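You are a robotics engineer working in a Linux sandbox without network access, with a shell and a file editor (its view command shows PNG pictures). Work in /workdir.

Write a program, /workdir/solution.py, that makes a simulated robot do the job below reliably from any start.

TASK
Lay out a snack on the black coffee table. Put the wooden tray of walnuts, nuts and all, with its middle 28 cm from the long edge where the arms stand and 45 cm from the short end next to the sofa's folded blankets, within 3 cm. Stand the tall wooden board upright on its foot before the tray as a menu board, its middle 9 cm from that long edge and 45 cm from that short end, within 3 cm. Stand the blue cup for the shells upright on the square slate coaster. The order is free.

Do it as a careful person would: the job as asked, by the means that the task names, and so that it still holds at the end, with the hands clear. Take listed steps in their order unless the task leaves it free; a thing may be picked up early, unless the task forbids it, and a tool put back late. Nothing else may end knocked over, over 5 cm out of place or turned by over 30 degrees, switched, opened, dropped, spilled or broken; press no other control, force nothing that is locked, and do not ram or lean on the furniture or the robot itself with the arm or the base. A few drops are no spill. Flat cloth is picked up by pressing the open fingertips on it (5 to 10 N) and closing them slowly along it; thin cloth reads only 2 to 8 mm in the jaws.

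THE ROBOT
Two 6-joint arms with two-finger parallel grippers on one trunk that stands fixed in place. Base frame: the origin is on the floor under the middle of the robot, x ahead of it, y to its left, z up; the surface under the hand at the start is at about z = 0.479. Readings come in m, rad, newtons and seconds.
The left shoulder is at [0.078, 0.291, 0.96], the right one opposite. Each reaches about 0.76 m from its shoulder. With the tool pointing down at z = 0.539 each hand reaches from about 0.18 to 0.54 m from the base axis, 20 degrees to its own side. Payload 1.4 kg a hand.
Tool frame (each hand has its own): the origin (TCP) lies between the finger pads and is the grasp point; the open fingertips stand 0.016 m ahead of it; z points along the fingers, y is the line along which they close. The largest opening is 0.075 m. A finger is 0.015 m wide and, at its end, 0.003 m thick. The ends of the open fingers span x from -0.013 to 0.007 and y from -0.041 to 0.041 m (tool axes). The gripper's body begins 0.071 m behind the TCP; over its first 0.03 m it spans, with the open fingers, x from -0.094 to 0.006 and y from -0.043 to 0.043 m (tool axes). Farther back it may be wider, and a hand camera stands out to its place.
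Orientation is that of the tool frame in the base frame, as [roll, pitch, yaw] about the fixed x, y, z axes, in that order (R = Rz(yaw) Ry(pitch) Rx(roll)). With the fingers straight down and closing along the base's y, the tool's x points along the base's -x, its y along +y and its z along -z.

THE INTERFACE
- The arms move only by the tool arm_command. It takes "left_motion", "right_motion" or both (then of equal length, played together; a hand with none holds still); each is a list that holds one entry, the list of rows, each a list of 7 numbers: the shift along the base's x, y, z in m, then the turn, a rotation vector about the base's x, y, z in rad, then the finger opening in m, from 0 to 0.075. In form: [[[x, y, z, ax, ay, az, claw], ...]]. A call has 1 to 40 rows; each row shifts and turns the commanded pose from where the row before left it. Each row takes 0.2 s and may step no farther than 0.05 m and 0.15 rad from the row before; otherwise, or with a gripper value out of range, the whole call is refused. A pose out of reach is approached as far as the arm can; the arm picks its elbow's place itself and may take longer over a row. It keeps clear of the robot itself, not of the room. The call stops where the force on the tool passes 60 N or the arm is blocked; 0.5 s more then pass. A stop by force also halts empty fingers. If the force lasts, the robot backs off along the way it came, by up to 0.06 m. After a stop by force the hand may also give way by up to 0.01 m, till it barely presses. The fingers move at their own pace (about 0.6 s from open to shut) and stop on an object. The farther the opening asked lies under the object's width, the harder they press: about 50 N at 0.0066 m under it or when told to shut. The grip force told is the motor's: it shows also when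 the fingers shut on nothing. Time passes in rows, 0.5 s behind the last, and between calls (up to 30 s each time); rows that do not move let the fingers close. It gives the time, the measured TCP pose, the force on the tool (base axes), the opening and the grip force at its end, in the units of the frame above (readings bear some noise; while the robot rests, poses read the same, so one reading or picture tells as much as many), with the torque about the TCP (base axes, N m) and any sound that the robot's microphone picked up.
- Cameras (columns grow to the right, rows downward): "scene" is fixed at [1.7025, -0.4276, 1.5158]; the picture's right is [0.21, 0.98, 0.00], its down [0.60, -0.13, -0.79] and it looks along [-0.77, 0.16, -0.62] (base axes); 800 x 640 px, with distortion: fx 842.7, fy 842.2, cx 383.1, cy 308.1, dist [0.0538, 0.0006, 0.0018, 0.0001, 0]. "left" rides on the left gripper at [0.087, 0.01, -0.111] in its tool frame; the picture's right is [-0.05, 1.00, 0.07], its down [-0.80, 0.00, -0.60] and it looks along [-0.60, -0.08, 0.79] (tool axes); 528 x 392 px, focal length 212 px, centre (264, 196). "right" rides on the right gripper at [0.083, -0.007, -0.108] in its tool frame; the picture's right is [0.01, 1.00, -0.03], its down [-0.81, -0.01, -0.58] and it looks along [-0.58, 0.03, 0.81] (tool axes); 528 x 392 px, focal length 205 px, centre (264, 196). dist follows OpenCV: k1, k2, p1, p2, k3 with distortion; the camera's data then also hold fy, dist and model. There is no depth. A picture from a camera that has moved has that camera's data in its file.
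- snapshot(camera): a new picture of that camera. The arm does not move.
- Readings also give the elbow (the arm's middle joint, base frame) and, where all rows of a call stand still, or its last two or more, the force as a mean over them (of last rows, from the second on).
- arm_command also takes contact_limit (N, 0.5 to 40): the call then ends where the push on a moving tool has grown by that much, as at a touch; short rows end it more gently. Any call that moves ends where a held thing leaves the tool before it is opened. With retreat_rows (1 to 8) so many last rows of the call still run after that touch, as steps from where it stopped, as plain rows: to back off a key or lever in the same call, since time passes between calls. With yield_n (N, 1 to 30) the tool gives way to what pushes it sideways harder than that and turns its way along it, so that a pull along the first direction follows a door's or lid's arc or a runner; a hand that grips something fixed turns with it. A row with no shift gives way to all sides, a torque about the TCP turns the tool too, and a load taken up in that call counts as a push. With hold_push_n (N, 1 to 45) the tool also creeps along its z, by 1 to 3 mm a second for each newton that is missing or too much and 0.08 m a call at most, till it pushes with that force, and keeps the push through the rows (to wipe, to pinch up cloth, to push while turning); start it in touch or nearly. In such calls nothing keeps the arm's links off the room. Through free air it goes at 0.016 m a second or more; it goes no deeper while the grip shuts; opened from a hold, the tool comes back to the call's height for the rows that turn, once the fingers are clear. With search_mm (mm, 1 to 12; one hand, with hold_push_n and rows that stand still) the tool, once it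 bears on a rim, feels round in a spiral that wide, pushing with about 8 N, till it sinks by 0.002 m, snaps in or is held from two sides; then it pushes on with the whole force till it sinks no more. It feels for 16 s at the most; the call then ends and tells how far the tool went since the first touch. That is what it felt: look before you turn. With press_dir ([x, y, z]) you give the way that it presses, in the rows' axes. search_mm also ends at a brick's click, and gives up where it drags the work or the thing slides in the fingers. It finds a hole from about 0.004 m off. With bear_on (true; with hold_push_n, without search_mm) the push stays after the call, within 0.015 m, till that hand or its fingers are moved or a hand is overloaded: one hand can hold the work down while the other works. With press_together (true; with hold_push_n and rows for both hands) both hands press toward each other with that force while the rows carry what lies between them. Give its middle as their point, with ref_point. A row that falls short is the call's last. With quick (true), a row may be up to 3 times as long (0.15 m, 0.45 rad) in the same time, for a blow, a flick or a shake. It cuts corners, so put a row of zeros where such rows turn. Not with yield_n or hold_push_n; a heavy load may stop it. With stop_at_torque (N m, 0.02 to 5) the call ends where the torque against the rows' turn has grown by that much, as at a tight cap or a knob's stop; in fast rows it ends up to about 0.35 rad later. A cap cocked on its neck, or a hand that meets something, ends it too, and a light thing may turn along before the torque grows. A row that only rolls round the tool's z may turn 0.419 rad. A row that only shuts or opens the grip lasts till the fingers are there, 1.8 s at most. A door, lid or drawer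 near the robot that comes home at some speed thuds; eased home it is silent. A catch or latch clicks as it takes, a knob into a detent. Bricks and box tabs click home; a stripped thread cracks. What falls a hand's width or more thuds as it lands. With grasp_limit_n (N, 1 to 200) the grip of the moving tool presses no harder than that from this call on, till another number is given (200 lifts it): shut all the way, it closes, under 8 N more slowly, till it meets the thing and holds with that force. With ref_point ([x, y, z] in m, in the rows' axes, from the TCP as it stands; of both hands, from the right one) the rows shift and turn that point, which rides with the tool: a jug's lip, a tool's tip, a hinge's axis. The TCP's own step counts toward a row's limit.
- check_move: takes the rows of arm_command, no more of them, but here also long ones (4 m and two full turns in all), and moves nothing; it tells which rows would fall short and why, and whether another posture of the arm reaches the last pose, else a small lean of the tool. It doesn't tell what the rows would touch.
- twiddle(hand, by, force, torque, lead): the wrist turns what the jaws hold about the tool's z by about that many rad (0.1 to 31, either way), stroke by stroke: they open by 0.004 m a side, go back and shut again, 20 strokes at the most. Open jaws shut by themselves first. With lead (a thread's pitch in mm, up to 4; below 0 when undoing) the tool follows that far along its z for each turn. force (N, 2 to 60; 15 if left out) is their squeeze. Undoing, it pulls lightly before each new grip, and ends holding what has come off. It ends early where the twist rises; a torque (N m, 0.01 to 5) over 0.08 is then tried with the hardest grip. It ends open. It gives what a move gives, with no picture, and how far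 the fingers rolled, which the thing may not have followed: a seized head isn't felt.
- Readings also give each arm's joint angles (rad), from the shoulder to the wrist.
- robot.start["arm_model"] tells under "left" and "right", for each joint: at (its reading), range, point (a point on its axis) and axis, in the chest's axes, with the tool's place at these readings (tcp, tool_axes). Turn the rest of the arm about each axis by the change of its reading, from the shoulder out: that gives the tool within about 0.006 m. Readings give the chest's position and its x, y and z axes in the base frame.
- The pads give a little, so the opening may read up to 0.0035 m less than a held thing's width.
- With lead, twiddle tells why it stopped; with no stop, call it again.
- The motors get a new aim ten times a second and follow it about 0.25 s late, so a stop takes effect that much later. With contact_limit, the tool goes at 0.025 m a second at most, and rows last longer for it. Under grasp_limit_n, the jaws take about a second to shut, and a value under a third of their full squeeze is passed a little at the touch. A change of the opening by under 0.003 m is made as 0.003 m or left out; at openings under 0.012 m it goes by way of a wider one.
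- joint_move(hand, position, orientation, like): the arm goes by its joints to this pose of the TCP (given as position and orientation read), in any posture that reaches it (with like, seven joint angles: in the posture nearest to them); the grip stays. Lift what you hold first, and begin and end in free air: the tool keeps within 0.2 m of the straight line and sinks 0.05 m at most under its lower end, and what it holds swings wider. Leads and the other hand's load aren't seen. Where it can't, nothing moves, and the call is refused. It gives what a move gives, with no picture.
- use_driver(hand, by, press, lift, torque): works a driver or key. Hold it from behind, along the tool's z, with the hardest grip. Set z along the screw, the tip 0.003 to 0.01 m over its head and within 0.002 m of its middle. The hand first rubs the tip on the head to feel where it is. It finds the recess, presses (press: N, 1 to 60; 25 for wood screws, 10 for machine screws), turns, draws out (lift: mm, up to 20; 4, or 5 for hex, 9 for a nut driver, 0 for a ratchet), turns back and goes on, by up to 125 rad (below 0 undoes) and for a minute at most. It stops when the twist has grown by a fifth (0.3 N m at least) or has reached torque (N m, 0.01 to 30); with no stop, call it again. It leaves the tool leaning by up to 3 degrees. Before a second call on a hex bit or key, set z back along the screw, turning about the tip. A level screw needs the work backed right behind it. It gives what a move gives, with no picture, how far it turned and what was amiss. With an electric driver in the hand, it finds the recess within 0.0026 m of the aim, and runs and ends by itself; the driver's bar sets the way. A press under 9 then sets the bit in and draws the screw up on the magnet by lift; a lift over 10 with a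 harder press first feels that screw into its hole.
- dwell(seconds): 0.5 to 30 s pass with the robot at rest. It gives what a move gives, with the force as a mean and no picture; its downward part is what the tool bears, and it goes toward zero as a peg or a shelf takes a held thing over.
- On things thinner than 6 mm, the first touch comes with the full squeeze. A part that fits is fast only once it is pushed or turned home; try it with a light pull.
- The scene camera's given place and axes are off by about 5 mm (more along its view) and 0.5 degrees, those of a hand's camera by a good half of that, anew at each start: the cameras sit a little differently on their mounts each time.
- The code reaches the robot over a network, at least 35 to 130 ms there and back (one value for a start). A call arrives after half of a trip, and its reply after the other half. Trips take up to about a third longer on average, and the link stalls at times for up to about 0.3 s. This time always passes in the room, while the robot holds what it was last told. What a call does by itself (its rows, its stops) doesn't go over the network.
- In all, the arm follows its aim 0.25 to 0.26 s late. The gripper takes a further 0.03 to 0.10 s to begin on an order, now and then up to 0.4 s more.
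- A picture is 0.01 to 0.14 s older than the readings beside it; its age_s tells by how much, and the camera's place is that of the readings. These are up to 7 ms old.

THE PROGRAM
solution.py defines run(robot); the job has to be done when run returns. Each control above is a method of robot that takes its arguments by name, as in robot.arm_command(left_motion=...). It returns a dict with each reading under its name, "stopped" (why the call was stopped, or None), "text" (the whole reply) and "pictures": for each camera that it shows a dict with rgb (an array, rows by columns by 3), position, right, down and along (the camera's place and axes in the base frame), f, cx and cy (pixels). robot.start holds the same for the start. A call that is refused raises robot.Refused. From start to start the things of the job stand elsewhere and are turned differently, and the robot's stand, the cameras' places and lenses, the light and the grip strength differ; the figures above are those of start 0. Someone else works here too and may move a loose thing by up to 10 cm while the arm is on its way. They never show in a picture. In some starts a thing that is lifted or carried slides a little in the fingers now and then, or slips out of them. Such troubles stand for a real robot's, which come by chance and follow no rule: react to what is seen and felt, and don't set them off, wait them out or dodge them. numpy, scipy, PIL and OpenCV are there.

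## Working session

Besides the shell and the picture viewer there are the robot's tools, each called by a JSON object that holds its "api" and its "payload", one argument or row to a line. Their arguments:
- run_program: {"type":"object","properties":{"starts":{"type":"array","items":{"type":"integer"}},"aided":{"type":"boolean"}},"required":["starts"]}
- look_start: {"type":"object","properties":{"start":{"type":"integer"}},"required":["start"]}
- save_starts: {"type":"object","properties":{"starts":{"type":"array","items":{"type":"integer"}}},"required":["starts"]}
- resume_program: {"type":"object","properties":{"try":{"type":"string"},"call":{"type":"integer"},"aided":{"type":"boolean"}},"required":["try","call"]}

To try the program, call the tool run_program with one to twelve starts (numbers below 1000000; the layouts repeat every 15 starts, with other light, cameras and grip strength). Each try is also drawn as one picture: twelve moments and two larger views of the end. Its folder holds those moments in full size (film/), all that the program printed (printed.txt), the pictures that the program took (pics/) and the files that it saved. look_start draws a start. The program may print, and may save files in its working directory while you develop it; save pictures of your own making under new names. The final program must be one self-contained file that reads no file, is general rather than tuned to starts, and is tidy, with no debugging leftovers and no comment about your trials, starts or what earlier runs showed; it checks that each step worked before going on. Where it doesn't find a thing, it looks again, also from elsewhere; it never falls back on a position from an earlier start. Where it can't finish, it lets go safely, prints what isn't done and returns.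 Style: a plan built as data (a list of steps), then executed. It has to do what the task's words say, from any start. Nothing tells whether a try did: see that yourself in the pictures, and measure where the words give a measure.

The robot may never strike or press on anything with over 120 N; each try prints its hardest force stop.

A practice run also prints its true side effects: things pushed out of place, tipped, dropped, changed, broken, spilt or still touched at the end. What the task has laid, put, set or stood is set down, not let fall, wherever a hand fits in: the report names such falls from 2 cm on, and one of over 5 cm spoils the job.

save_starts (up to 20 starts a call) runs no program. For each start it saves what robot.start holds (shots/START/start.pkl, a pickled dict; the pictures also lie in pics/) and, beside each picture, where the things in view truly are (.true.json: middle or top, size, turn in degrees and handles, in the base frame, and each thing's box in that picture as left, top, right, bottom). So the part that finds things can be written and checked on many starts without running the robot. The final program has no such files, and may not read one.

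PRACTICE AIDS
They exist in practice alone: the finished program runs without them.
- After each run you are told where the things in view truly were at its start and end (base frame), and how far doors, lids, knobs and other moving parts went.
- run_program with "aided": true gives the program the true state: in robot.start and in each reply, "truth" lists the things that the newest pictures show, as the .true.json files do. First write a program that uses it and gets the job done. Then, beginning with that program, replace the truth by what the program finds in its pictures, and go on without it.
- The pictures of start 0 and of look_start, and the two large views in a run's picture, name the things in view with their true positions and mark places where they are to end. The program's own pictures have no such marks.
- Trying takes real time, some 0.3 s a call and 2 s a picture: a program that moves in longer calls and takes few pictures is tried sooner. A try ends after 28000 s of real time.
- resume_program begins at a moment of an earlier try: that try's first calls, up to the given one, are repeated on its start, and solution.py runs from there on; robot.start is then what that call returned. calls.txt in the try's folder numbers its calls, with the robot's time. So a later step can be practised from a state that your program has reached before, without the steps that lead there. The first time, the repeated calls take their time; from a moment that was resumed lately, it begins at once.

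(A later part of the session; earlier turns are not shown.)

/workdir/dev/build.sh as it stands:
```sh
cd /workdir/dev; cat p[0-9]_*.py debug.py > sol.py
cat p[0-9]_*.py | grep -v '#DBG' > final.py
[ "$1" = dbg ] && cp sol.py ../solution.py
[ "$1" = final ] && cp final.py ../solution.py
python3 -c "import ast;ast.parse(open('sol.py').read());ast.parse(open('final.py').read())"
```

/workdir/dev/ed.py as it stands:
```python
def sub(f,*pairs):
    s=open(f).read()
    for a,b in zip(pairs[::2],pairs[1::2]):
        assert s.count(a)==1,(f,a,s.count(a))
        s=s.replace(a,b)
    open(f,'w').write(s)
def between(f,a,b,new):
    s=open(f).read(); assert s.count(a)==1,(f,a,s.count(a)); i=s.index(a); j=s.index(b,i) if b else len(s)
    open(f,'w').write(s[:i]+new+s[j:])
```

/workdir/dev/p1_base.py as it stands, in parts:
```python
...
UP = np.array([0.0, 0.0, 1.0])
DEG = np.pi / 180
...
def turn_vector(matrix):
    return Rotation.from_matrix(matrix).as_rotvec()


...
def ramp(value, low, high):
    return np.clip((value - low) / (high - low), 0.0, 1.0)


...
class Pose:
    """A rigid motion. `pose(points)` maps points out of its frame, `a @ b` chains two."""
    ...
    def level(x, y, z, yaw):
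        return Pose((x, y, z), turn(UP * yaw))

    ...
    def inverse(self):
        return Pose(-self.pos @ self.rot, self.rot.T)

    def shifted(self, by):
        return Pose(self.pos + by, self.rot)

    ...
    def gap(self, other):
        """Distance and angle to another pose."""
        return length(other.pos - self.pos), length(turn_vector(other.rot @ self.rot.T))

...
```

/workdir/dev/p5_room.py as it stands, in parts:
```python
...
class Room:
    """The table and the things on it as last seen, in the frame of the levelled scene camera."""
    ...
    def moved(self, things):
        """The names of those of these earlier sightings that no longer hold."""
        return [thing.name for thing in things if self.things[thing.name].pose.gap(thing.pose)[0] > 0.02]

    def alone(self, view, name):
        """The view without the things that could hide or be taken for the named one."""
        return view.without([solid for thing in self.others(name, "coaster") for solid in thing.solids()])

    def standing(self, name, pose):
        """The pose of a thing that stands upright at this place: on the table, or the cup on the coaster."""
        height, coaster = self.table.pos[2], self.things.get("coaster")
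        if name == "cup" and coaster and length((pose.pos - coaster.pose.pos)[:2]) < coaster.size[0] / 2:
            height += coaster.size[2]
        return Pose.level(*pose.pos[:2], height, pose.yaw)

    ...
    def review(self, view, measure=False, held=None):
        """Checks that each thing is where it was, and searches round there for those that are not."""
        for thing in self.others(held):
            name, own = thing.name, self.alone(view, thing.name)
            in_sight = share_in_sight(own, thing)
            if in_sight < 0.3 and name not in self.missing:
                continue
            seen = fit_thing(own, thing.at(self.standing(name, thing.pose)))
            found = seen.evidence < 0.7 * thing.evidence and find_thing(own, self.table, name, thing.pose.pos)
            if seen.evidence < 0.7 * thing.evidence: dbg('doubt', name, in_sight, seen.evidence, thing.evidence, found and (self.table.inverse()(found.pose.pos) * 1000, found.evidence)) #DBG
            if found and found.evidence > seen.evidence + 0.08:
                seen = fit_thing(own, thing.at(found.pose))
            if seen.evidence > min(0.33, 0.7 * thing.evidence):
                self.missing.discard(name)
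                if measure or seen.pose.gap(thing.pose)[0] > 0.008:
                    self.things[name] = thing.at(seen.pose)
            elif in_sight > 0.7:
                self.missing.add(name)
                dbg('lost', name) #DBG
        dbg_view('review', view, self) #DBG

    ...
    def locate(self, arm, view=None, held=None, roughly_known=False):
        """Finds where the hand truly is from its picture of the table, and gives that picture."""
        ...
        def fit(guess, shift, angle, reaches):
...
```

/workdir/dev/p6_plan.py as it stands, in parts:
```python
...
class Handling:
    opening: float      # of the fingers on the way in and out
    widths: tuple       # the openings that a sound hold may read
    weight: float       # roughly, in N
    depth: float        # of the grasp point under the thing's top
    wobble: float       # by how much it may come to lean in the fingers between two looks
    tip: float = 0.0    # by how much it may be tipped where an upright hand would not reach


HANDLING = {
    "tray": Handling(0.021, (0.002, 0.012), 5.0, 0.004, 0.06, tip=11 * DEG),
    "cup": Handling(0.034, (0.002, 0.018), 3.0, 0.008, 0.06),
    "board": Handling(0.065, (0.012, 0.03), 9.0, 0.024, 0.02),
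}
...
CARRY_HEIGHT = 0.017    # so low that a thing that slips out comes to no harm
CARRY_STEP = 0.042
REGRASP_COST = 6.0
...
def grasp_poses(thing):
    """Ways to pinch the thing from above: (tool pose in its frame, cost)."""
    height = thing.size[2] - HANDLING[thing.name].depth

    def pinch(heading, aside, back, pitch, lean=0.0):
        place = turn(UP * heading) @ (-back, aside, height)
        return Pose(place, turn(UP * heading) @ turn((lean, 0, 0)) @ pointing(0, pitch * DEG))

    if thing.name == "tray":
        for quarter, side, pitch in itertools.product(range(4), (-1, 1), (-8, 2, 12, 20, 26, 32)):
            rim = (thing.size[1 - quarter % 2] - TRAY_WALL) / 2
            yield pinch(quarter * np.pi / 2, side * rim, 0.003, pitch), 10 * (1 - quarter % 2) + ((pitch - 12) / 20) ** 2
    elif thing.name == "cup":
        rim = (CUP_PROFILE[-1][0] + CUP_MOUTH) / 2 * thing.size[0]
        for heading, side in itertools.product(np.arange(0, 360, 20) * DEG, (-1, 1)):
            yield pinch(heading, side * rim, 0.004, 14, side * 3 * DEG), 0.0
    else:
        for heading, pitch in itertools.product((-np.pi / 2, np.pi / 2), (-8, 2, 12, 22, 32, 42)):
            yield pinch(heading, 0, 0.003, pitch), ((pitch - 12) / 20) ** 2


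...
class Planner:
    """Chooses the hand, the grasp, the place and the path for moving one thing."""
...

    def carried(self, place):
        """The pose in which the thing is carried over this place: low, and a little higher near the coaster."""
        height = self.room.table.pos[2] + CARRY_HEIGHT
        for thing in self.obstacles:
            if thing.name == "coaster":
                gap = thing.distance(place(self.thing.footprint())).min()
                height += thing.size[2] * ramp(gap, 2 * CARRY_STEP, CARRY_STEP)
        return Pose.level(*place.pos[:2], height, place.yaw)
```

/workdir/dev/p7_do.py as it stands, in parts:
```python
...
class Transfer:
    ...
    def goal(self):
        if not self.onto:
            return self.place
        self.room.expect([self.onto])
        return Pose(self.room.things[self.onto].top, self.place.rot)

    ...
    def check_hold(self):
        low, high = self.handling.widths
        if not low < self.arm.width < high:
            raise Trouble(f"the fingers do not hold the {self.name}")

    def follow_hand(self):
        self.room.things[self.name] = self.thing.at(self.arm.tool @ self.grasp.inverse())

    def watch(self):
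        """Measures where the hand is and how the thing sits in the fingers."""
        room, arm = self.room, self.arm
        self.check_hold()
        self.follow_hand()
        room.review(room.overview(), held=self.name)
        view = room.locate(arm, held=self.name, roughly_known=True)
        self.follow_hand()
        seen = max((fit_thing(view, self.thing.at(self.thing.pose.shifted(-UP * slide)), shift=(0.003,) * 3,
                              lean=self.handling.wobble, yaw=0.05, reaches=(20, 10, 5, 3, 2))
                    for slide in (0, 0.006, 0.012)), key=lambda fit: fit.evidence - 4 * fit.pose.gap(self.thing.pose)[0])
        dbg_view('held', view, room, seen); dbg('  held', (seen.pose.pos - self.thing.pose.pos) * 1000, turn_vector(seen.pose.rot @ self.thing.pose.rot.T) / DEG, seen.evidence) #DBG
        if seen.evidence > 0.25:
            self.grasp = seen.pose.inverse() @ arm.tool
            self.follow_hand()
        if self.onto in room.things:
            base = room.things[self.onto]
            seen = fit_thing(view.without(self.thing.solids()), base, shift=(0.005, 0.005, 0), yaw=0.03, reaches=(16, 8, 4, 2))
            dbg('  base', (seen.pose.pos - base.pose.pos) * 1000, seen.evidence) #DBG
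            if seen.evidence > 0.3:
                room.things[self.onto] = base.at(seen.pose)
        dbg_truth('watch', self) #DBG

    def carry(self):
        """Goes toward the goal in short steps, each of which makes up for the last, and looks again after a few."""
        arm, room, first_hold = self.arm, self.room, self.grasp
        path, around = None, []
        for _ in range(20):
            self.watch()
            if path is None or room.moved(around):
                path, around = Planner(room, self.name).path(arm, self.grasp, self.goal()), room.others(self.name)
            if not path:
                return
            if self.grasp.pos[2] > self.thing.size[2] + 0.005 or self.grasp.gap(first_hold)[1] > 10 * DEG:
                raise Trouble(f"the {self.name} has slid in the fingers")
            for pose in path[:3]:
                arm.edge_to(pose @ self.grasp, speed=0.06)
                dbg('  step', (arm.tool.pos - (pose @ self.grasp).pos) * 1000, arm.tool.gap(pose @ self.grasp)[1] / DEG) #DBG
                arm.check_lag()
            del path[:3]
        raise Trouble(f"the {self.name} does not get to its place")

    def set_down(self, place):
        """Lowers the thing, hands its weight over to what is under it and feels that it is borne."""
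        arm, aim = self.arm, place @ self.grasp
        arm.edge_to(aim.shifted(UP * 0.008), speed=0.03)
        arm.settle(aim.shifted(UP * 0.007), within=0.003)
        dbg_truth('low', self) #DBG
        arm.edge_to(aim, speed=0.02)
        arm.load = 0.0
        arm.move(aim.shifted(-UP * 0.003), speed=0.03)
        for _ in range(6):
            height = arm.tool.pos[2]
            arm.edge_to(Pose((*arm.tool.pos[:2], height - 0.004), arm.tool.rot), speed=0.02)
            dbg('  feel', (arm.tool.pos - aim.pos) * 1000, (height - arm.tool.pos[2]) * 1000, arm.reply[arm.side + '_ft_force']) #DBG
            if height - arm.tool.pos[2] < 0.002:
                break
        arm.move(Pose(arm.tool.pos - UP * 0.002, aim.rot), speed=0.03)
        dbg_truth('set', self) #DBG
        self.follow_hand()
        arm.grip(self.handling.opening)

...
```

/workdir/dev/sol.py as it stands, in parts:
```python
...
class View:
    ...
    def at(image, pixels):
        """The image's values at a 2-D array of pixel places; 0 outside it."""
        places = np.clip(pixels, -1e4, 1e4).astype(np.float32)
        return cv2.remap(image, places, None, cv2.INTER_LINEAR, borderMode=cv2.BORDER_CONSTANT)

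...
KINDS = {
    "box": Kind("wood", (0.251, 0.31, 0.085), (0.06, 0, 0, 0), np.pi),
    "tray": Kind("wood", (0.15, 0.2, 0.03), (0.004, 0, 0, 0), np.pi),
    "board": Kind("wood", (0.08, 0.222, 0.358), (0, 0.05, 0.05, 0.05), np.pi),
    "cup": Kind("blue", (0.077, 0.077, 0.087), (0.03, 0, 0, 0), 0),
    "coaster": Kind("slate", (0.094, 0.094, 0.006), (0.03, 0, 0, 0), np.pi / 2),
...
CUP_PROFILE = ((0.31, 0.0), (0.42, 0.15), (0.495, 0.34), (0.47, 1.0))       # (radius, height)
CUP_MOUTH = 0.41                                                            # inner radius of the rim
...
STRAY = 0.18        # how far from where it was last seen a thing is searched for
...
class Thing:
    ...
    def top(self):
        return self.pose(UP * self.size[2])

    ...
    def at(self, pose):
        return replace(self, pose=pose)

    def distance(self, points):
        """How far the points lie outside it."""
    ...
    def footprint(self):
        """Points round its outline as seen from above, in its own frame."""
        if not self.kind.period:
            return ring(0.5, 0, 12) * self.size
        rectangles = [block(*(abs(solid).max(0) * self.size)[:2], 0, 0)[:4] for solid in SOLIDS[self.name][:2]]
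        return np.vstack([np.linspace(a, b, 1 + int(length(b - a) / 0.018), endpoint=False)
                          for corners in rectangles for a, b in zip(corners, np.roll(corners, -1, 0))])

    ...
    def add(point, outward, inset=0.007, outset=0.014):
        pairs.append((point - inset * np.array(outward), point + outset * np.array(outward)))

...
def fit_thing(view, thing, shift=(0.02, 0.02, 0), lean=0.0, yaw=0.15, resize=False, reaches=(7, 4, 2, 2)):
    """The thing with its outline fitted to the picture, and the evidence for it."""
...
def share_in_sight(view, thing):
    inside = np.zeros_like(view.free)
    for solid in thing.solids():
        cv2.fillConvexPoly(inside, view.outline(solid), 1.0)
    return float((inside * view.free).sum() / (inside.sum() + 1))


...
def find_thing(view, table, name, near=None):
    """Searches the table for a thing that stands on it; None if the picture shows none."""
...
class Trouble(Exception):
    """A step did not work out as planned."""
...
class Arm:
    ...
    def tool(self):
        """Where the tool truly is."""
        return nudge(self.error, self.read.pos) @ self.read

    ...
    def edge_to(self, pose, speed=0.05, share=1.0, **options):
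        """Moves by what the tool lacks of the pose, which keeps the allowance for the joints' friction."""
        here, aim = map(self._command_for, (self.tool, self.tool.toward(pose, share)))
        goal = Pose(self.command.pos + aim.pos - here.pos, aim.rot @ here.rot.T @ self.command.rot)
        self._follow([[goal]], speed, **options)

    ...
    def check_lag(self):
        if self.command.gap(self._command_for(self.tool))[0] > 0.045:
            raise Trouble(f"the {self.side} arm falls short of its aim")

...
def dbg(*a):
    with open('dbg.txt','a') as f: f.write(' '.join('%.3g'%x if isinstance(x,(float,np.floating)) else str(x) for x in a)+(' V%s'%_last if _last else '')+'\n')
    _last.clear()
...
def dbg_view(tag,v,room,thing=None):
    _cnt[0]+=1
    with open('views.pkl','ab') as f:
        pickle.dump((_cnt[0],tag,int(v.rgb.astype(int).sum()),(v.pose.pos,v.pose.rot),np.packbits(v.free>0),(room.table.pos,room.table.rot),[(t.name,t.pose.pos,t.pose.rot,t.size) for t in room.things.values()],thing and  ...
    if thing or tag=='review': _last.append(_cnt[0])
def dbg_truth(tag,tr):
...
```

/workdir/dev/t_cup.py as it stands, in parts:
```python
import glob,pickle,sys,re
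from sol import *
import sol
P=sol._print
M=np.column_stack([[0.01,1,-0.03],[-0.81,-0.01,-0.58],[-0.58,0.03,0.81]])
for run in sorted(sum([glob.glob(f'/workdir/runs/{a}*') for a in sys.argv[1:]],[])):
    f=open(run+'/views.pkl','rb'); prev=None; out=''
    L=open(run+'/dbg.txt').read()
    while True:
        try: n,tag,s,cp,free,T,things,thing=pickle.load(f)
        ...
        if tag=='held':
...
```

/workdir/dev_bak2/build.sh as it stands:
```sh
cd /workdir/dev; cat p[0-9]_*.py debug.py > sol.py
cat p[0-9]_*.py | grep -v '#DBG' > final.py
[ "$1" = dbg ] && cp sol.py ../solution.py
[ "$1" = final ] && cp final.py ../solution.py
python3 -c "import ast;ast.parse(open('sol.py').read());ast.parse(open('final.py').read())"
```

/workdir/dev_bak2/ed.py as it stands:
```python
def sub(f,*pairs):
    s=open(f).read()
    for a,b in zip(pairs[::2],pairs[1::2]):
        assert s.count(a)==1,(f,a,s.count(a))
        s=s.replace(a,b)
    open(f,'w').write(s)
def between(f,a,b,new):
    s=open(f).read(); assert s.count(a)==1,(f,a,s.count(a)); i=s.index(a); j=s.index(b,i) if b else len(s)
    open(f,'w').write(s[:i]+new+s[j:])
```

View /workdir/view/show.png

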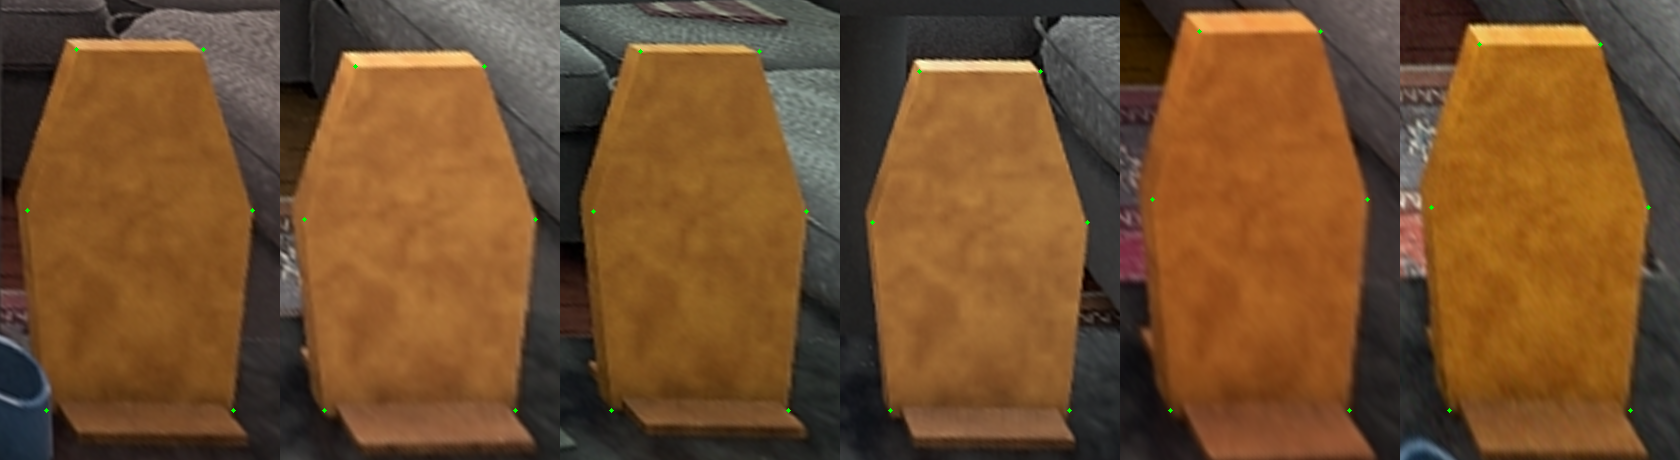

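```bash
cd /workdir/dev; cat > /tmp/e2.py <<'E'
from ed import *
between('p5_room.py','            in_sight = share_in_sight(own, thing)',"        dbg_view('review'",'''            in_sight = 1.0 if name in self.missing else share_in_sight(own, thing)
            if in_sight < 0.3:
                continue
            sure = 0.7 * thing.evidence
            seen = fit_thing(own, thing.at(self.standing(name, thing.pose)))
            found = seen.evidence < sure and find_thing(own, self.table, name, thing.pose.pos)
            if seen.evidence < sure: dbg('doubt', name, in_sight, seen.evidence, thing.evidence, found and (self.table.inverse()(found.pose.pos) * 1000, found.evidence)) #DBG
            if found and found.evidence > seen.evidence + 0.08:
                seen = fit_thing(own, thing.at(found.pose))
            if seen.evidence > sure or (seen.evidence > 0.33 and in_sight > 0.7):
                self.missing.discard(name)
                if measure or seen.pose.gap(thing.pose)[0] > 0.008:
                    self.things[name] = thing.at(seen.pose)
            elif in_sight > 0.7:
                self.missing.add(name)
                dbg('lost', name) #DBG
''')
sub('p6_plan.py',
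'wobble: float       # by how much it may come to lean in the fingers between two looks',
'wobble: float = 0.0     # by how much it may come to lean in the fingers between two looks',
'opening: float      #','opening: float          #','widths: tuple       #','widths: tuple           #','weight: float       #','weight: float           #','depth: float        #','depth: float            #','tip: float = 0.0    #','tip: float = 0.0        #',
'0.004, 0.06, tip=11','0.004, wobble=0.06, tip=11',
'Handling(0.034, (0.002, 0.018), 3.0, 0.008, 0.06)','Handling(0.038, (0.002, 0.018), 3.0, 0.008, wobble=0.06)',
'9.0, 0.024, 0.02)','10.0, 0.024)',
'CARRY_STEP = 0.042','CARRY_STEP = 0.024      # so short that a thing that slides down cannot shove the coaster far',
'''        rim = (CUP_PROFILE[-1][0] + CUP_MOUTH) / 2 * thing.size[0]
''','''        rim = 0.95 * CUP_MOUTH * thing.size[0]      # the flat inner finger lies across the curved wall
''','side * rim, 0.004, 14,','side * rim, 0.007, 14,')
between('p6_plan.py','    def carried(self',None,'''    def nearness_to_coaster(self, place):
        """1 where the next step could take the thing over the coaster, 0 well away from it."""
        gaps = [thing.distance(place(self.thing.footprint()) * (1, 1, 0) + UP * thing.top[2]).min()
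                for thing in self.obstacles if thing.name == "coaster"]
        return ramp(min(gaps, default=1.0), 2 * CARRY_STEP, CARRY_STEP)

    def carried(self, place):
        """The pose in which the thing is carried over this place."""
        height = CARRY_HEIGHT + KINDS["coaster"].size[2] * self.nearness_to_coaster(place)
        return Pose.level(*place.pos[:2], self.room.table.pos[2] + height, place.yaw)


''')
between('p7_do.py','    def watch(self):','    def set_down','''    def watch(self):
        """Measures where the hand is and how the thing sits in the fingers."""
        room, arm, wobble = self.room, self.arm, self.handling.wobble
        self.check_hold()
        self.follow_hand()
        overview = room.overview()
        room.review(overview, held=self.name)
        view = room.locate(arm, held=self.name, roughly_known=True)
        self.follow_hand()
        if wobble:
            fits = [fit_thing(view, self.thing.at(self.thing.pose.shifted(-UP * slide)), shift=(0.003,) * 3,
                              lean=wobble, yaw=0.05, reaches=(20, 10, 5, 3, 2)) for slide in (0, 0.006, 0.012, 0.018)]
            seen = max(fits, key=lambda fit: fit.evidence - 4 * fit.pose.gap(self.thing.pose)[0])
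            dbg_view('held', view, room, seen); dbg('  held', (seen.pose.pos - self.thing.pose.pos) * 1000, turn_vector(seen.pose.rot @ self.thing.pose.rot.T) / DEG, seen.evidence) #DBG
            if seen.evidence > 0.25:
                self.grasp = seen.pose.inverse() @ arm.tool
                self.follow_hand()

        # The scene camera tells best where it is over the table, and how far a thing that hangs straight has slid.
        seen = fit_thing(room.alone(overview, self.name), self.thing, shift=(0.005, 0.005, 0 if wobble else 0.005),
                         yaw=0, reaches=(10, 5, 2, 2))
        dbg('  scene', (seen.pose.pos - self.thing.pose.pos) * 1000, seen.evidence) #DBG
        if seen.evidence > 0.22:
            shift = seen.pose.pos - self.thing.pose.pos
            arm.error[:2] += shift[:2]
            self.grasp = self.grasp.shifted(-UP * shift[2])
            self.follow_hand()
        dbg_truth('watch', self) #DBG

    def carry(self):
        """Goes toward the goal in short steps, each of which makes up for the last, and looks again after a few."""
        arm, room, first_hold = self.arm, self.room, self.grasp
        planner, path = None, []
        for _ in range(50):
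            self.watch()
            if not planner or room.moved(planner.obstacles):
                planner = Planner(room, self.name)
                path = planner.path(arm, self.grasp, self.goal())
            if not path:
                return
            if self.grasp.pos[2] > self.thing.size[2] + 0.005 or self.grasp.gap(first_hold)[1] > 12 * DEG:
                raise Trouble(f"the {self.name} has slid in the fingers")
            width = arm.width
            for _ in path[:5]:
                pose = path.pop(0)
                arm.edge_to(pose @ self.grasp, speed=0.065)
                dbg('  step', (arm.tool.pos - (pose @ self.grasp).pos) * 1000, arm.tool.gap(pose @ self.grasp)[1] / DEG) #DBG
                arm.check_lag()
                if abs(arm.width - width) > 0.0002 or planner.nearness_to_coaster(pose) == 1:
                    break
        raise Trouble(f"the {self.name} does not get to its place")

''')
E
PYTHONPATH=. python3 /tmp/e2.py; sh build.sh dbg
```

```text
(no output)
```

{"api": "run_program", "payload": {
  "starts": [12,9,10,11,17,23],
  "aided": true
}}

```text
start 12: the program ran to its end; ended at 423 s after 311 calls; force stops 0; side effects: none; picture: runs/013_start12/film.png
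truly, at the start (base frame, m): nut tray middle [0.61, -0.184, 0.492], turned -95.0 degrees; coffee table top top [0.668, -0.093, 0.477], turned -95.0 degrees; bread board on its foot middle [0.57, 0.362, 0.661], turned -5.0 degrees; stoneware cup middle [0.333, -0.245, 0.52], turned -16.0 degrees; slate coaster middle [0.469, -0.135, 0.48], turned -87.0 degrees; walnut middle [0.564, -0.202, 0.499], turned -15.0 degrees; walnut middle [0.568, -0.158, 0.499], turned -55.0 degrees; walnut middle [0.561, -0.246, 0.499], turned 25.0 degrees; walnut middle [0.572, -0.114, 0.499], turned -95.0 degrees; walnut middle [0.609, -0.206, 0.499], turned 145.0 degrees; walnut middle [0.611, -0.162, 0.499], turned 105.0 degrees; walnut middle [0.604, -0.249, 0.499], turned -175.0 degrees; walnut middle [0.616, -0.118, 0.499], turned 65.0 degrees; walnut middle [0.652, -0.209, 0.499], turned -55.0 degrees; walnut middle [0.655, -0.166, 0.499], turned -95.0 degrees; walnut middle [0.648, -0.253, 0.499], turned -15.0 degrees
truly, at the end (base frame, m): nut tray middle [0.593, 0.063, 0.492], turned -94.0 degrees; coffee table top top [0.668, -0.093, 0.477], turned -95.0 degrees; bread board on its foot middle [0.419, 0.073, 0.661], turned -95.0 degrees; stoneware cup middle [0.446, -0.131, 0.526], turned -29.0 degrees; slate coaster middle [0.448, -0.132, 0.48], turned -86.0 degrees
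truly, parts that move: keepsake box hasp turns from 0 (shut) to 100 (open) degrees: -0 at the start, -0 to -0 on the way, -0 at the end
tray: the right arm stopped in row 4 (right hand): the held thing left the tool; the commanded pose is now the measured one; looking again
tray: the fingers do not get down on the tray; looking again
tray: the right arm stopped in row 4 (right hand): the held thing left the tool; the commanded pose is now the measured one; looking again
tray: the fingers do not get down on the tray; looking again
cup: the cup has slid in the fingers; looking again
tray: done, 9 mm from its mark
cup: done, 3 mm from its mark
board: done, 5 mm from its mark

start 9: the program ran to its end; ended at 208 s after 170 calls; force stops 0; side effects: none; picture: runs/013_start9/film.png
truly, at the start (base frame, m): nut tray middle [0.548, -0.217, 0.5], turned -87.0 degrees; coffee table top top [0.592, -0.12, 0.485], turned -87.0 degrees; bread board on its foot middle [0.343, 0.267, 0.662], turned 3.0 degrees; stoneware cup middle [0.333, -0.366, 0.528], turned -80.0 degrees; slate coaster middle [0.373, -0.164, 0.488], turned 10.0 degrees; walnut middle [0.505, -0.242, 0.507], turned -7.0 degrees; walnut middle [0.503, -0.198, 0.507], turned -47.0 degrees; walnut middle [0.508, -0.286, 0.507], turned 33.0 degrees; walnut middle [0.5, -0.154, 0.507], turned -87.0 degrees; walnut middle [0.55, -0.239, 0.507], turned 153.0 degrees; walnut middle [0.546, -0.195, 0.507], turned 113.0 degrees; walnut middle [0.551, -0.283, 0.507], turned -167.0 degrees; walnut middle [0.544, -0.151, 0.507], turned 73.0 degrees; key fob middle [0.686, -0.287, 0.571], turned -92.0 degrees; watch middle [0.67, -0.146, 0.572], turned -92.0 degrees; walnut middle [0.593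, -0.237, 0.507], turned -47.0 degrees
truly, at the end (base frame, m): nut tray middle [0.505, 0.029, 0.5], turned -87.0 degrees; coffee table top top [0.592, -0.12, 0.485], turned -87.0 degrees; bread board on its foot middle [0.319, 0.011, 0.662], turned -87.0 degrees; stoneware cup middle [0.377, -0.163, 0.534], turned -69.0 degrees; slate coaster middle [0.373, -0.164, 0.488], turned 10.0 degrees
truly, parts that move: keepsake box hasp turns from 0 (shut) to 100 (open) degrees: -0 at the start, -0 to -0 on the way, -0 at the end
tray: done, 3 mm from its mark
cup: done, 6 mm from its mark
board: done, 5 mm from its mark

start 10: the program ran to its end; ended at 206 s after 166 calls; force stops 0; side effects: none; picture: runs/013_start10/film.png
truly, at the start (base frame, m): nut tray middle [0.552, -0.138, 0.485], turned -88.0 degrees; coffee table top top [0.598, -0.041, 0.47], turned -88.0 degrees; bread board on its foot middle [0.351, 0.417, 0.656], turned 2.0 degrees; stoneware cup middle [0.316, -0.246, 0.514], turned 24.0 degrees; slate coaster middle [0.334, -0.095, 0.473], turned -141.0 degrees; walnut middle [0.507, -0.117, 0.492], turned -48.0 degrees; walnut middle [0.506, -0.073, 0.492], turned -88.0 degrees; walnut middle [0.509, -0.162, 0.492], turned -8.0 degrees; walnut middle [0.511, -0.206, 0.492], turned 32.0 degrees; walnut middle [0.551, -0.116, 0.492], turned 112.0 degrees; walnut middle [0.55, -0.071, 0.492], turned 72.0 degrees; walnut middle [0.554, -0.16, 0.492], turned 152.0 degrees; watch middle [0.649, -0.036, 0.565], turned -88.0 degrees; walnut middle [0.555, -0.203, 0.492], turned -168.0 degrees; walnut middle [0.595, -0.114, 0.492], turned -88.0 degrees; keepsake box hasp middle [0.635, -0.027, 0.534], turned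 to -0.0 degrees (shut 0.0, open 100.0)
truly, at the end (base frame, m): nut tray middle [0.5, 0.1, 0.485], turned -88.0 degrees; coffee table top top [0.598, -0.041, 0.47], turned -88.0 degrees; bread board on its foot middle [0.323, 0.097, 0.656], turned -88.0 degrees; stoneware cup middle [0.331, -0.094, 0.52], turned 22.0 degrees; slate coaster middle [0.334, -0.095, 0.473], turned -141.0 degrees
truly, parts that move: keepsake box hasp turns from 0 (shut) to 100 (open) degrees: -0 at the start, -0 to -0 on the way, -0 at the end
tray: done, 15 mm from its mark
cup: done, 1 mm from its mark
board: done, 2 mm from its mark

start 11: the program ran to its end; ended at 221 s after 176 calls; force stops 0; side effects: none; picture: runs/013_start11/film.png
truly, at the start (base frame, m): nut tray middle [0.553, -0.133, 0.497], turned -88.0 degrees; coffee table top top [0.599, -0.036, 0.482], turned -88.0 degrees; bread board on its foot middle [0.417, 0.353, 0.655], turned 2.0 degrees; stoneware cup middle [0.324, -0.273, 0.526], turned 172.0 degrees; slate coaster middle [0.39, -0.144, 0.485], turned -7.0 degrees; walnut middle [0.51, -0.157, 0.503], turned -8.0 degrees; walnut middle [0.508, -0.113, 0.503], turned -48.0 degrees; walnut middle [0.512, -0.201, 0.503], turned 32.0 degrees; walnut middle [0.507, -0.068, 0.504], turned -88.0 degrees; walnut middle [0.555, -0.155, 0.503], turned 152.0 degrees; walnut middle [0.552, -0.111, 0.503], turned 112.0 degrees; walnut middle [0.555, -0.199, 0.503], turned -168.0 degrees; walnut middle [0.55, -0.067, 0.504], turned 72.0 degrees; walnut middle [0.598, -0.154, 0.504], turned -48.0 degrees; walnut middle [0.596, -0.11, 0.503], turned -88.0 degrees; walnut middle [0.599, -0.198, 0.503], turned -8.0 degrees
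truly, at the end (base frame, m): nut tray middle [0.505, 0.11, 0.497], turned -88.0 degrees; coffee table top top [0.599, -0.036, 0.482], turned -88.0 degrees; bread board on its foot middle [0.323, 0.107, 0.655], turned -88.0 degrees; stoneware cup middle [0.391, -0.143, 0.532], turned 162.0 degrees; slate coaster middle [0.39, -0.144, 0.485], turned -7.0 degrees
truly, parts that move: keepsake box hasp turns from 0 (shut) to 100 (open) degrees: -0 at the start, -0 to -0 on the way, -0 at the end
cup: the cup is not under the hand; looking again
tray: done, 11 mm from its mark
cup: done, 7 mm from its mark
board: done, 12 mm from its mark

start 17: the program ran to its end; ended at 258 s after 208 calls; force stops 0; side effects: none; picture: runs/013_start17/film.png
truly, at the start (base frame, m): nut tray middle [0.552, -0.24, 0.496], turned -94.0 degrees; coffee table top top [0.608, -0.148, 0.481], turned -94.0 degrees; bread board on its foot middle [0.462, 0.278, 0.661], turned -4.0 degrees; stoneware cup middle [0.314, -0.293, 0.524], turned -147.0 degrees; slate coaster middle [0.383, -0.158, 0.484], turned 65.0 degrees; picture book middle [0.38, -0.542, 0.486], turned -83.0 degrees
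truly, at the end (base frame, m): nut tray middle [0.531, 0.003, 0.496], turned -94.0 degrees; coffee table top top [0.608, -0.148, 0.481], turned -94.0 degrees; bread board on its foot middle [0.347, 0.024, 0.661], turned -94.0 degrees; stoneware cup middle [0.381, -0.154, 0.529], turned -138.0 degrees; slate coaster middle [0.393, -0.153, 0.484], turned 66.0 degrees
truly, parts that move: keepsake box hasp turns from 0 (shut) to 100 (open) degrees: -0 at the start, -0 to -0 on the way, -0 at the end
cup: the cup is not under the hand; looking again
cup: the cup has slid in the fingers; looking again
tray: done, 12 mm from its mark
cup: done, 8 mm from its mark
board: done, 7 mm from its mark

start 23: the program crashed; ended at 44 s after 16 calls; force stops 0; side effects: none; picture: runs/013_start23/film.png
truly, at the start (base frame, m): nut tray middle [0.611, -0.116, 0.498], turned -84.0 degrees; bread board on its foot middle [0.392, 0.409, 0.66], turned 6.0 degrees; stoneware cup middle [0.479, -0.25, 0.526], turned 72.0 degrees; slate coaster middle [0.427, -0.089, 0.486], turned 42.0 degrees; walnut middle [0.575, -0.187, 0.505], turned 36.0 degrees; walnut middle [0.57, -0.143, 0.505], turned -4.0 degrees; walnut middle [0.565, -0.099, 0.504], turned -44.0 degrees; walnut middle [0.56, -0.055, 0.505], turned -84.0 degrees; walnut middle [0.618, -0.182, 0.505], turned -164.0 degrees; walnut middle [0.615, -0.138, 0.505], turned 156.0 degrees; walnut middle [0.609, -0.094, 0.505], turned 116.0 degrees; walnut middle [0.604, -0.05, 0.505], turned 76.0 degrees; walnut middle [0.662, -0.177, 0.505], turned -4.0 degrees; walnut middle [0.658, -0.133, 0.505], turned -44.0 degrees; key fob middle [0.742, -0.152, 0.573], turned -84.0 degrees; walnut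 middle [0.652, -0.09, 0.505], turned -84.0 degrees
truly, at the end (base frame, m): nut tray middle [0.607, -0.117, 0.498], turned -84.0 degrees; coffee table top top [0.65, -0.016, 0.483], turned -84.0 degrees; bread board on its foot middle [0.392, 0.409, 0.66], turned 6.0 degrees; stoneware cup middle [0.479, -0.25, 0.526], turned 72.0 degrees; slate coaster middle [0.427, -0.089, 0.486], turned 42.0 degrees; walnut middle [0.568, -0.145, 0.505], turned -6.0 degrees; walnut middle [0.56, -0.101, 0.504], turned -43.0 degrees; walnut middle [0.594, -0.093, 0.505], turned 112.0 degrees; walnut middle [0.557, -0.055, 0.505], turned -82.0 degrees; walnut middle [0.583, -0.197, 0.504], turned 45.0 degrees; walnut middle [0.62, -0.132, 0.504], turned 124.0 degrees; walnut middle [0.615, -0.187, 0.505], turned -163.0 degrees; walnut middle [0.612, -0.057, 0.504], turned 71.0 degrees; walnut middle [0.653, -0.134, 0.505], turned -44.0 degrees; walnut middle [0.657, -0.094, 0.503], turned -86.0 degrees; walnut middle [0.65, -0.058, 0.503], turned -136.0 degrees
Traceback (most recent call last):
  File "solution.py", line 1246, in run
    self.take()
    ~~~~~~~~~^^
  File "solution.py", line 1310, in take
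    dbg_truth('shut', self) #DBG
    ~~~~~~~~~^^^^^^^^^^^^^^
  File "solution.py", line 1560, in dbg_truth
    T=[x for x in arm.robot.start['truth'] if x['name']=='coffee table top'][0]; T=Pose.level(*T['top'],(T['yaw']+90)*DEG)
      ~~~~~~~~~~~~~~~~~~~~~~~~~~~~~~~~~~~~~~~~~~~~~~~~~~~~~~~~~~~~~~~~~~~~~~^^^
IndexError: list index out of range

During handling of the above exception, another exception occurred:

Traceback (most recent call last):
  File "solution.py", line 1523, in run
    carry_out(room, step)
    ~~~~~~~~~^^^^^^^^^^^^
  File "solution.py", line 1504, in carry_out
    Transfer(room, served.name, grasp, place, None if stopover else served.onto).run()
    ~~~~~~~~~~~~~~~~~~~~~~~~~~~~~~~~~~~~~~~~~~~~~~~~~~~~~~~~~~~~~~~~~~~~~~~~~~~~~~~~^^
  File "solution.py", line 1250, in run
    self.withdraw()
    ~~~~~~~~~~~~~^^
  File "solution.py", line 1415, in withdraw
    dbg_truth('free', self) #DBG
    ~~~~~~~~~^^^^^^^^^^^^^^
  File "solution.py", line 1560, in dbg_truth
    T=[x for x in arm.robot.start['truth'] if x['name']=='coffee table top'][0]; T=Pose.level(*T['top'],(T['yaw']+90)*DEG)
      ~~~~~~~~~~~~~~~~~~~~~~~~~~~~~~~~~~~~~~~~~~~~~~~~~~~~~~~~~~~~~~~~~~~~~~^^^
IndexError: list index out of range
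```

```bash
cd /workdir/dev; python3 - <<'E'
from ed import *
sub('debug.py',"""T=[x for x in arm.robot.start['truth'] if x['name']=='coffee table top'][0]; T=Pose.level(*T['top'],(T['yaw']+90)*DEG)""",
"""T=([Pose.level(*x['top'],(x['yaw']+90)*DEG) for x in arm.robot.start['truth'] if x['name']=='coffee table top']+[tr.room.table])[0]""")
E
cd ..; cut -c1-140 runs/013_start12/dbg.txt | awk '/STEP cup/{exit} 1' | grep -v "  loc\|  step\|  scene\|^direct\|^stopo\|^found\|  lift" | head -75
```

```text
STEP tray miss 246 V[3]
 plan tray right [-200.   142.8    0. ] True [-72.  -3.  26.] 32 [-6, 29]
  sight [-0.4 -3.8  0. ] 0.211 0.767 V[6]
  nuts 9 0.004 19.1
  sight [-0.3 -2.2  0.1] 0.295 0.578 V[8]
  miss [4.7 2.3 3. ]
  * shut t 37.4 w 5.6 est [-48.1 -91.7  19.8] tilt 1.4 TRUE [-45.  -94.3  15. ] tilt 0 low 0
  held [-0.1  0.6  1.7] [-1.1 -0.5  0.2] 0.529 V[11]
  * watch t 41.1 w 5.6 est [-51.9 -92.4  39.9] tilt 0.7 TRUE [-51.8 -96.9  37. ] tilt 2 low 19
route [[-52.0, -93.0, 0.0], [-140.0, 7.0, 0.0], [-140.0, 7.0, 0.0], [-200.0, 143.0, 0.0]] 0.561 0.579
  held [ 0.   0.5 -0.3] [ 0.1 -0.3  0.1] 0.553 V[14]
  * watch t 43.6 w 5.6 est [-66.3 -76.5  37.1] tilt 0.8 TRUE [-66.1 -82.1  38. ] tilt 1 low 21
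  held [-0.  -0.1  0. ] [-0.1  0.1  0. ] 0.559 V[17]
  * watch t 45.6 w 5.6 est [-83.7 -57.6  38.1] tilt 1.2 TRUE [-82.8 -63.5  41. ] tilt 2 low 23
  * free t 51.4 w 21 est [-67.8 -32.5  15. ] tilt 0.0 TRUE [-82.1 -59.4  18. ] tilt 2 low 0
## tray: the right arm stopped in row 4 (right hand): the held thing left the tool; the commanded pose is now the measured one; looking agai
STEP tray miss 206 V[18]
 plan tray right [-200.   113.7    0. ] True [-72.  -3.  26.] 32 [19, 38]
  sight [0.2 0.2 0.3] 0.297 0.788 V[21]
  nuts 8 -2.08e-17 24
  sight [-0.3 -1.3  0.2] 0.512 0.683 V[23]
  miss [7.4 1.9 6. ]
  * free t 78.1 w 21 est [-85.6 -52.4  15. ] tilt 0.0 TRUE [-87.2 -58.8  18. ] tilt 2 low 0
## tray: the fingers do not get down on the tray; looking again
STEP tray miss 206 V[24]
 plan tray right [-200.   113.8    0. ] True [-72.  -3.  26.] 32 [19, 36]
doubt coaster 0.475 0.387 0.661 (array([-209.3, -253.1,    0. ]), 0.3589851689499027)
  sight [0.5 0.8 0.3] 0.343 0.791 V[27]
  nuts 8 -2.08e-17 24
  sight [-0.2 -1.8  0.2] 0.539 0.687 V[29]
  miss [7.4 2.4 5.7]
  * shut t 105 w 5.6 est [-83.6 -47.3  22.7] tilt 1.5 TRUE [-77.5 -55.   20. ] tilt 1 low 4
  held [0.1 0.2 3. ] [ 0.  -1.2 -0. ] 0.547 V[32]
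  * watch t 109 w 5.6 est [-90.1 -51.1  39.7] tilt 0.4 TRUE [-89.4 -57.   41. ] tilt 2 low 21
route [[-90.0, -51.0, 1.0], [-160.0, 49.0, -0.0], [-160.0, 49.0, -0.0], [-200.0, 114.0, -0.0]] 0.414 0.426
  * free t 115 w 21 est [-79.7 -20.8  15. ] tilt 0.0 TRUE [-99.3 -34.8  18. ] tilt 3 low 0
## tray: the right arm stopped in row 4 (right hand): the held thing left the tool; the commanded pose is now the measured one; looking agai
STEP tray miss 183 V[33]
 plan tray right [-200.   118.7    0. ] True [-72.1  -3.   26. ] 32 [27, 37]
doubt coaster 0.556 0.427 0.661 (array([-121.6, -210.5,    0. ]), 0.21740439954286928)
  sight [0.1 0.1 0.3] 0.322 0.789 V[36]
  nuts 8 -2.08e-17 24
  sight [-0.1 -1.7  0.1] 0.545 0.721 V[38]
  miss [7.  3.2 6.3]
  * free t 142 w 21 est [-102.8  -28.2   15. ] tilt 0.0 TRUE [-105.4  -34.3   18. ] tilt 3 low 0
## tray: the fingers do not get down on the tray; looking again
STEP tray miss 184 V[39]
 plan tray right [-200.   118.8    0. ] True [-72.1  -3.   26. ] 32 [25, 34]
doubt coaster 0.554 0.461 0.661 (array([-212. ,  -52.1,    0. ]), 0.4263637927363676)
  sight [0.2 0.2 0.3] 0.297 0.782 V[42]
  nuts 8 -2.08e-17 24
  sight [-0.1 -1.5  0.1] 0.54 0.712 V[44]
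  miss [7.1 3.6 4.3]
  * shut t 168 w 5.6 est [-103.6  -23.6   20.7] tilt 1.4 TRUE [-97.7 -30.6  20. ] tilt 1 low 3
  held [ 0.1 -0.5  2.5] [-0.8 -0.9  0.1] 0.558 V[47]
  * watch t 172 w 5.6 est [-109.4  -27.7   36.6] tilt 1.3 TRUE [-108.5  -33.6   39. ] tilt 3 low 19
route [[-110.0, -28.0, 2.0], [-140.0, 22.0, -0.0], [-140.0, 22.0, -0.0], [-200.0, 119.0, -0.0]] 0.355 0.37
  held [-0.1 -0.2  0.7] [-0.1  0.4  0.1] 0.579 V[50]
  * watch t 174 w 5.6 est [-118.4  -10.6   40.6] tilt 0.7 TRUE [-117.9  -17.3   43. ] tilt 1 low 25
  held [-0.  -0.2 -0.3] [-0.6 -0.2  0.1] 0.6 V[53]
  * watch t 176 w 5.6 est [-130.6    6.    37.7] tilt 0.3 TRUE [-129.4   -1.3   41. ] tilt 2 low 23
  held [-0.2  0.1  0.6] [ 0.6  0.8 -0.1] 0.615 V[56]
  * watch t 178 w 5.6 est [-140.6   22.1   38.3] tilt 0.8 TRUE [-139.8   14.9   42. ] tilt 2 low 24
  held [ 0.2 -0.3 -1.2] [-0.4 -1.   0.1] 0.651 V[59]
  * watch t 180 w 5.6 est [-151.3   42.5   38.9] tilt 2.0 TRUE [-149.6   35.1   42. ] tilt 1 low 25
  held [ 0.1  0.  -0.6] [ 0.2 -0.5 -0.1] 0.679 V[62]
  * watch t 182 w 5.6 est [-159.8   60.8   41.8] tilt 2.0 TRUE [-159.3   53.3   45. ] tilt 1 low 27
  held [-0.   0.1  0.5] [ 0.1  0.5 -0. ] 0.709 V[65]
  * watch t 184 w 5.6 est [-170.5   84.6   47.3] tilt 0.7 TRUE [-170.4   77.4   49. ] tilt 2 low 31
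  held [-0.4  1.4 -1.4] [1.9 1.3 0.1] 0.723 V[68]
  * watch t 187 w 5.6 est [-189.3  101.3   38.1] tilt 2.7 TRUE [-189.    94.9   38. ] tilt 4 low 16
  held [0.  0.2 0.1] [ 0.   0.1 -0. ] 0.69 V[71]
  * watch t 189 w 5.6 est [-201.2  119.6   37.1] tilt 0.5 TRUE [-200.6  112.9   38. ] tilt 2 low 21
  * low t 191 w 5.6 est [-198.8  120.9   23.1] tilt 0.2 TRUE [-198.7  114.1   24. ] tilt 1 low 8
  feel [ 2.8  0.  -2.4] 2 [0.7, 0.5, -1.0]
```

```bash
cd /workdir; cut -c1-140 runs/013_start17/dbg.txt | awk '/STEP cup/{p=1} /STEP board/{p=0} p' | grep -v "  loc\|^direct\|^stopo\|^found\|  lift" | head -48; cd dev; python3 t_cup.py 013
```

```text
STEP cup miss 152 V[31]
 plan cup right [-229.5  -21.2    5.9] False [-16.8  25.7  78.7] 14.3 [83, 83]
  sight [ 0.2 -0.1 -0.1] 0.0857 0.559 V[34]
  sight [ 5.  -4.5  0.1] 0.0971 0.0256 V[36]
  * free t 90 w 37.8 est [-286.9 -161.8   43.1] tilt 0.0 TRUE [-202.8 -181.6   43. ] tilt 0 low 0
## cup: the cup is not under the hand; looking again
doubt cup 0.999 0.0393 0.454 (array([-201.8, -180.4,    0. ]), 0.4677757574975755)
STEP cup miss 162 V[37]
 plan cup right [-229.7  -21.2    5.9] False [-16.7 -25.5  78.2] 14.3 [84, 85]
  sight [-1.2 -0.   0.1] 0.161 0.527 V[40]
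  sight [-0.6 -0.   0. ] 0.463 0.474 V[42]
  miss [ 0.5  0.  -0.8]
  * shut t 111 w 4.8 est [-199.  -179.2   42.3] tilt 0.5 TRUE [-202.  -179.5   43. ] tilt 0 low 0
  held [-1.8 -0.5 -0.3] [-0.5  1.2 -0. ] 0.464 V[45]
  scene [1.4 0.8 0. ] 0.462
  * watch t 114 w 4.5 est [-207.7 -180.3   60.1] tilt 1.8 TRUE [-206.9 -180.9   59. ] tilt 1 low 15
route [[-209.0, -181.0, 1.0], [-220.0, -131.0, -0.0], [-220.0, -131.0, -0.0], [-230.0, -21.0, -0.0]] 0.288 0.288
  step [-0.6 -1.2  0.3] 0.408
  step [ 0.9 -1.  -0.5] 0.411
  held [-0.1 -0.1 -0.1] [-0.1  0.1  0. ] 0.404 V[48]
  scene [ 0.6 -0.9  0. ] 0.457
  * watch t 118 w 4.5 est [-220.2 -131.    66. ] tilt 0.4 TRUE [-218.4 -131.6   66. ] tilt 1 low 22
  step [-0.8 -0.4 -0.2] 0.312
  held [ -0.5  -1.2 -21.2] [0.1 0.5 0. ] 0.41 V[51]
  scene [ 0.1 -0.7  0. ] 0.401
  * watch t 120 w 3.5 est [-223.6 -107.8   45. ] tilt 0.6 TRUE [-220.9 -109.7   43. ] tilt 0 low 0
  * low t 122 w 3.5 est [-223.4 -107.5   51.1] tilt 0.2 TRUE [-220.9 -109.7   49. ] tilt 1 low 6
  feel [ 0.7 -0.3  1.2] 0.2 [-4.0, -0.4, 8.7]
  * set t 128 w 3.5 est [-223.  -108.8   44.2] tilt 0.2 TRUE [-220.  -108.6   43. ] tilt 0 low 0
  * free t 133 w 38.4 est [-223.1 -108.9   43.4] tilt 0.0 TRUE [-220.  -108.6   43. ] tilt 0 low 0
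## cup: the cup has slid in the fingers; looking again
STEP cup miss 87.6 V[52]
 plan cup right [-229.2  -21.2    5.9] False [-29.4   8.9  78.8] 14.3 [82, 82]
  sight [-0.4 -0.  -0. ] 0.0755 0.468 V[55]
  sight [-1.8 -0.6  0.2] 0.459 0.473 V[57]
  miss [-0.6  0.4  0.5]
  * shut t 156 w 9.9 est [-218.1 -106.6   44.4] tilt 0.3 TRUE [-215.9 -109.3   45. ] tilt 4 low -1
  held [ 3.8 -2.2  3.5] [-2.4 -1.6  0. ] 0.503 V[60]
  scene [ 0.8 -1.5  0. ] 0.399
  * watch t 158 w 9.6 est [-218.8 -106.9   68.7] tilt 2.7 TRUE [-219.9 -109.6   66. ] tilt 4 low 20
route [[-218.0, -109.0, -0.0], [-218.0, -109.0, -0.0], [-218.0, -109.0, -0.0], [-229.0, -21.0, -0.0]] 0.2 0.2
  step [ 3.9 -2.2  3.1] 0.889
  held [ 0.4 -0.4 -0.1] [-0.3 -0.3  0. ] 0.488 V[63]
  scene [1.3 4.4 0. ] 0.407
  * watch t 161 w 9.6 est [-215.6  -91.2   70.2] tilt 0.9 TRUE [-218.1  -92.4   67. ] tilt 3 low 22
  step [2.8 2.  4.4] 0.451
  held [ 0.3  0.4 -0.4] [ 0.1  0.  -0. ] 0.498 V[66]
  scene [-0.1  3.6  0. ] 0.471
  /013_start10 side 1 shift [-0.5  0.8  2.6] rot [ 1.4  1.9 -0.4] w ?
  /013_start11 side 1 shift [-0.6  0.1 -0.4] rot [ 0.8 -1.8 -0. ] w ?
  /013_start12 side 1 shift [ 3.1  0.9 16.5] rot [ 1.  -0.3 -0.2] w ?
  /013_start12 side -1 shift [-7.3 -0.4  1.6] rot [-2.1  1.   0.4] w ? then [ 1.7 -0.3  3.9] w None
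  /013_start17 side 1 shift [0.1 0.3 0.3] rot [ 0.9  1.  -0.3] w ? then [ 4.9 -0.7 20.5] w None
  /013_start17 side -1 shift [-2.7  0.1 -2.9] rot [-2.6  1.2  0.6] w ?

  s/013_start9 side -1 shift [-1.5 -0.4  0.2] rot [-2.3 -0.2  0.7] w ?
```

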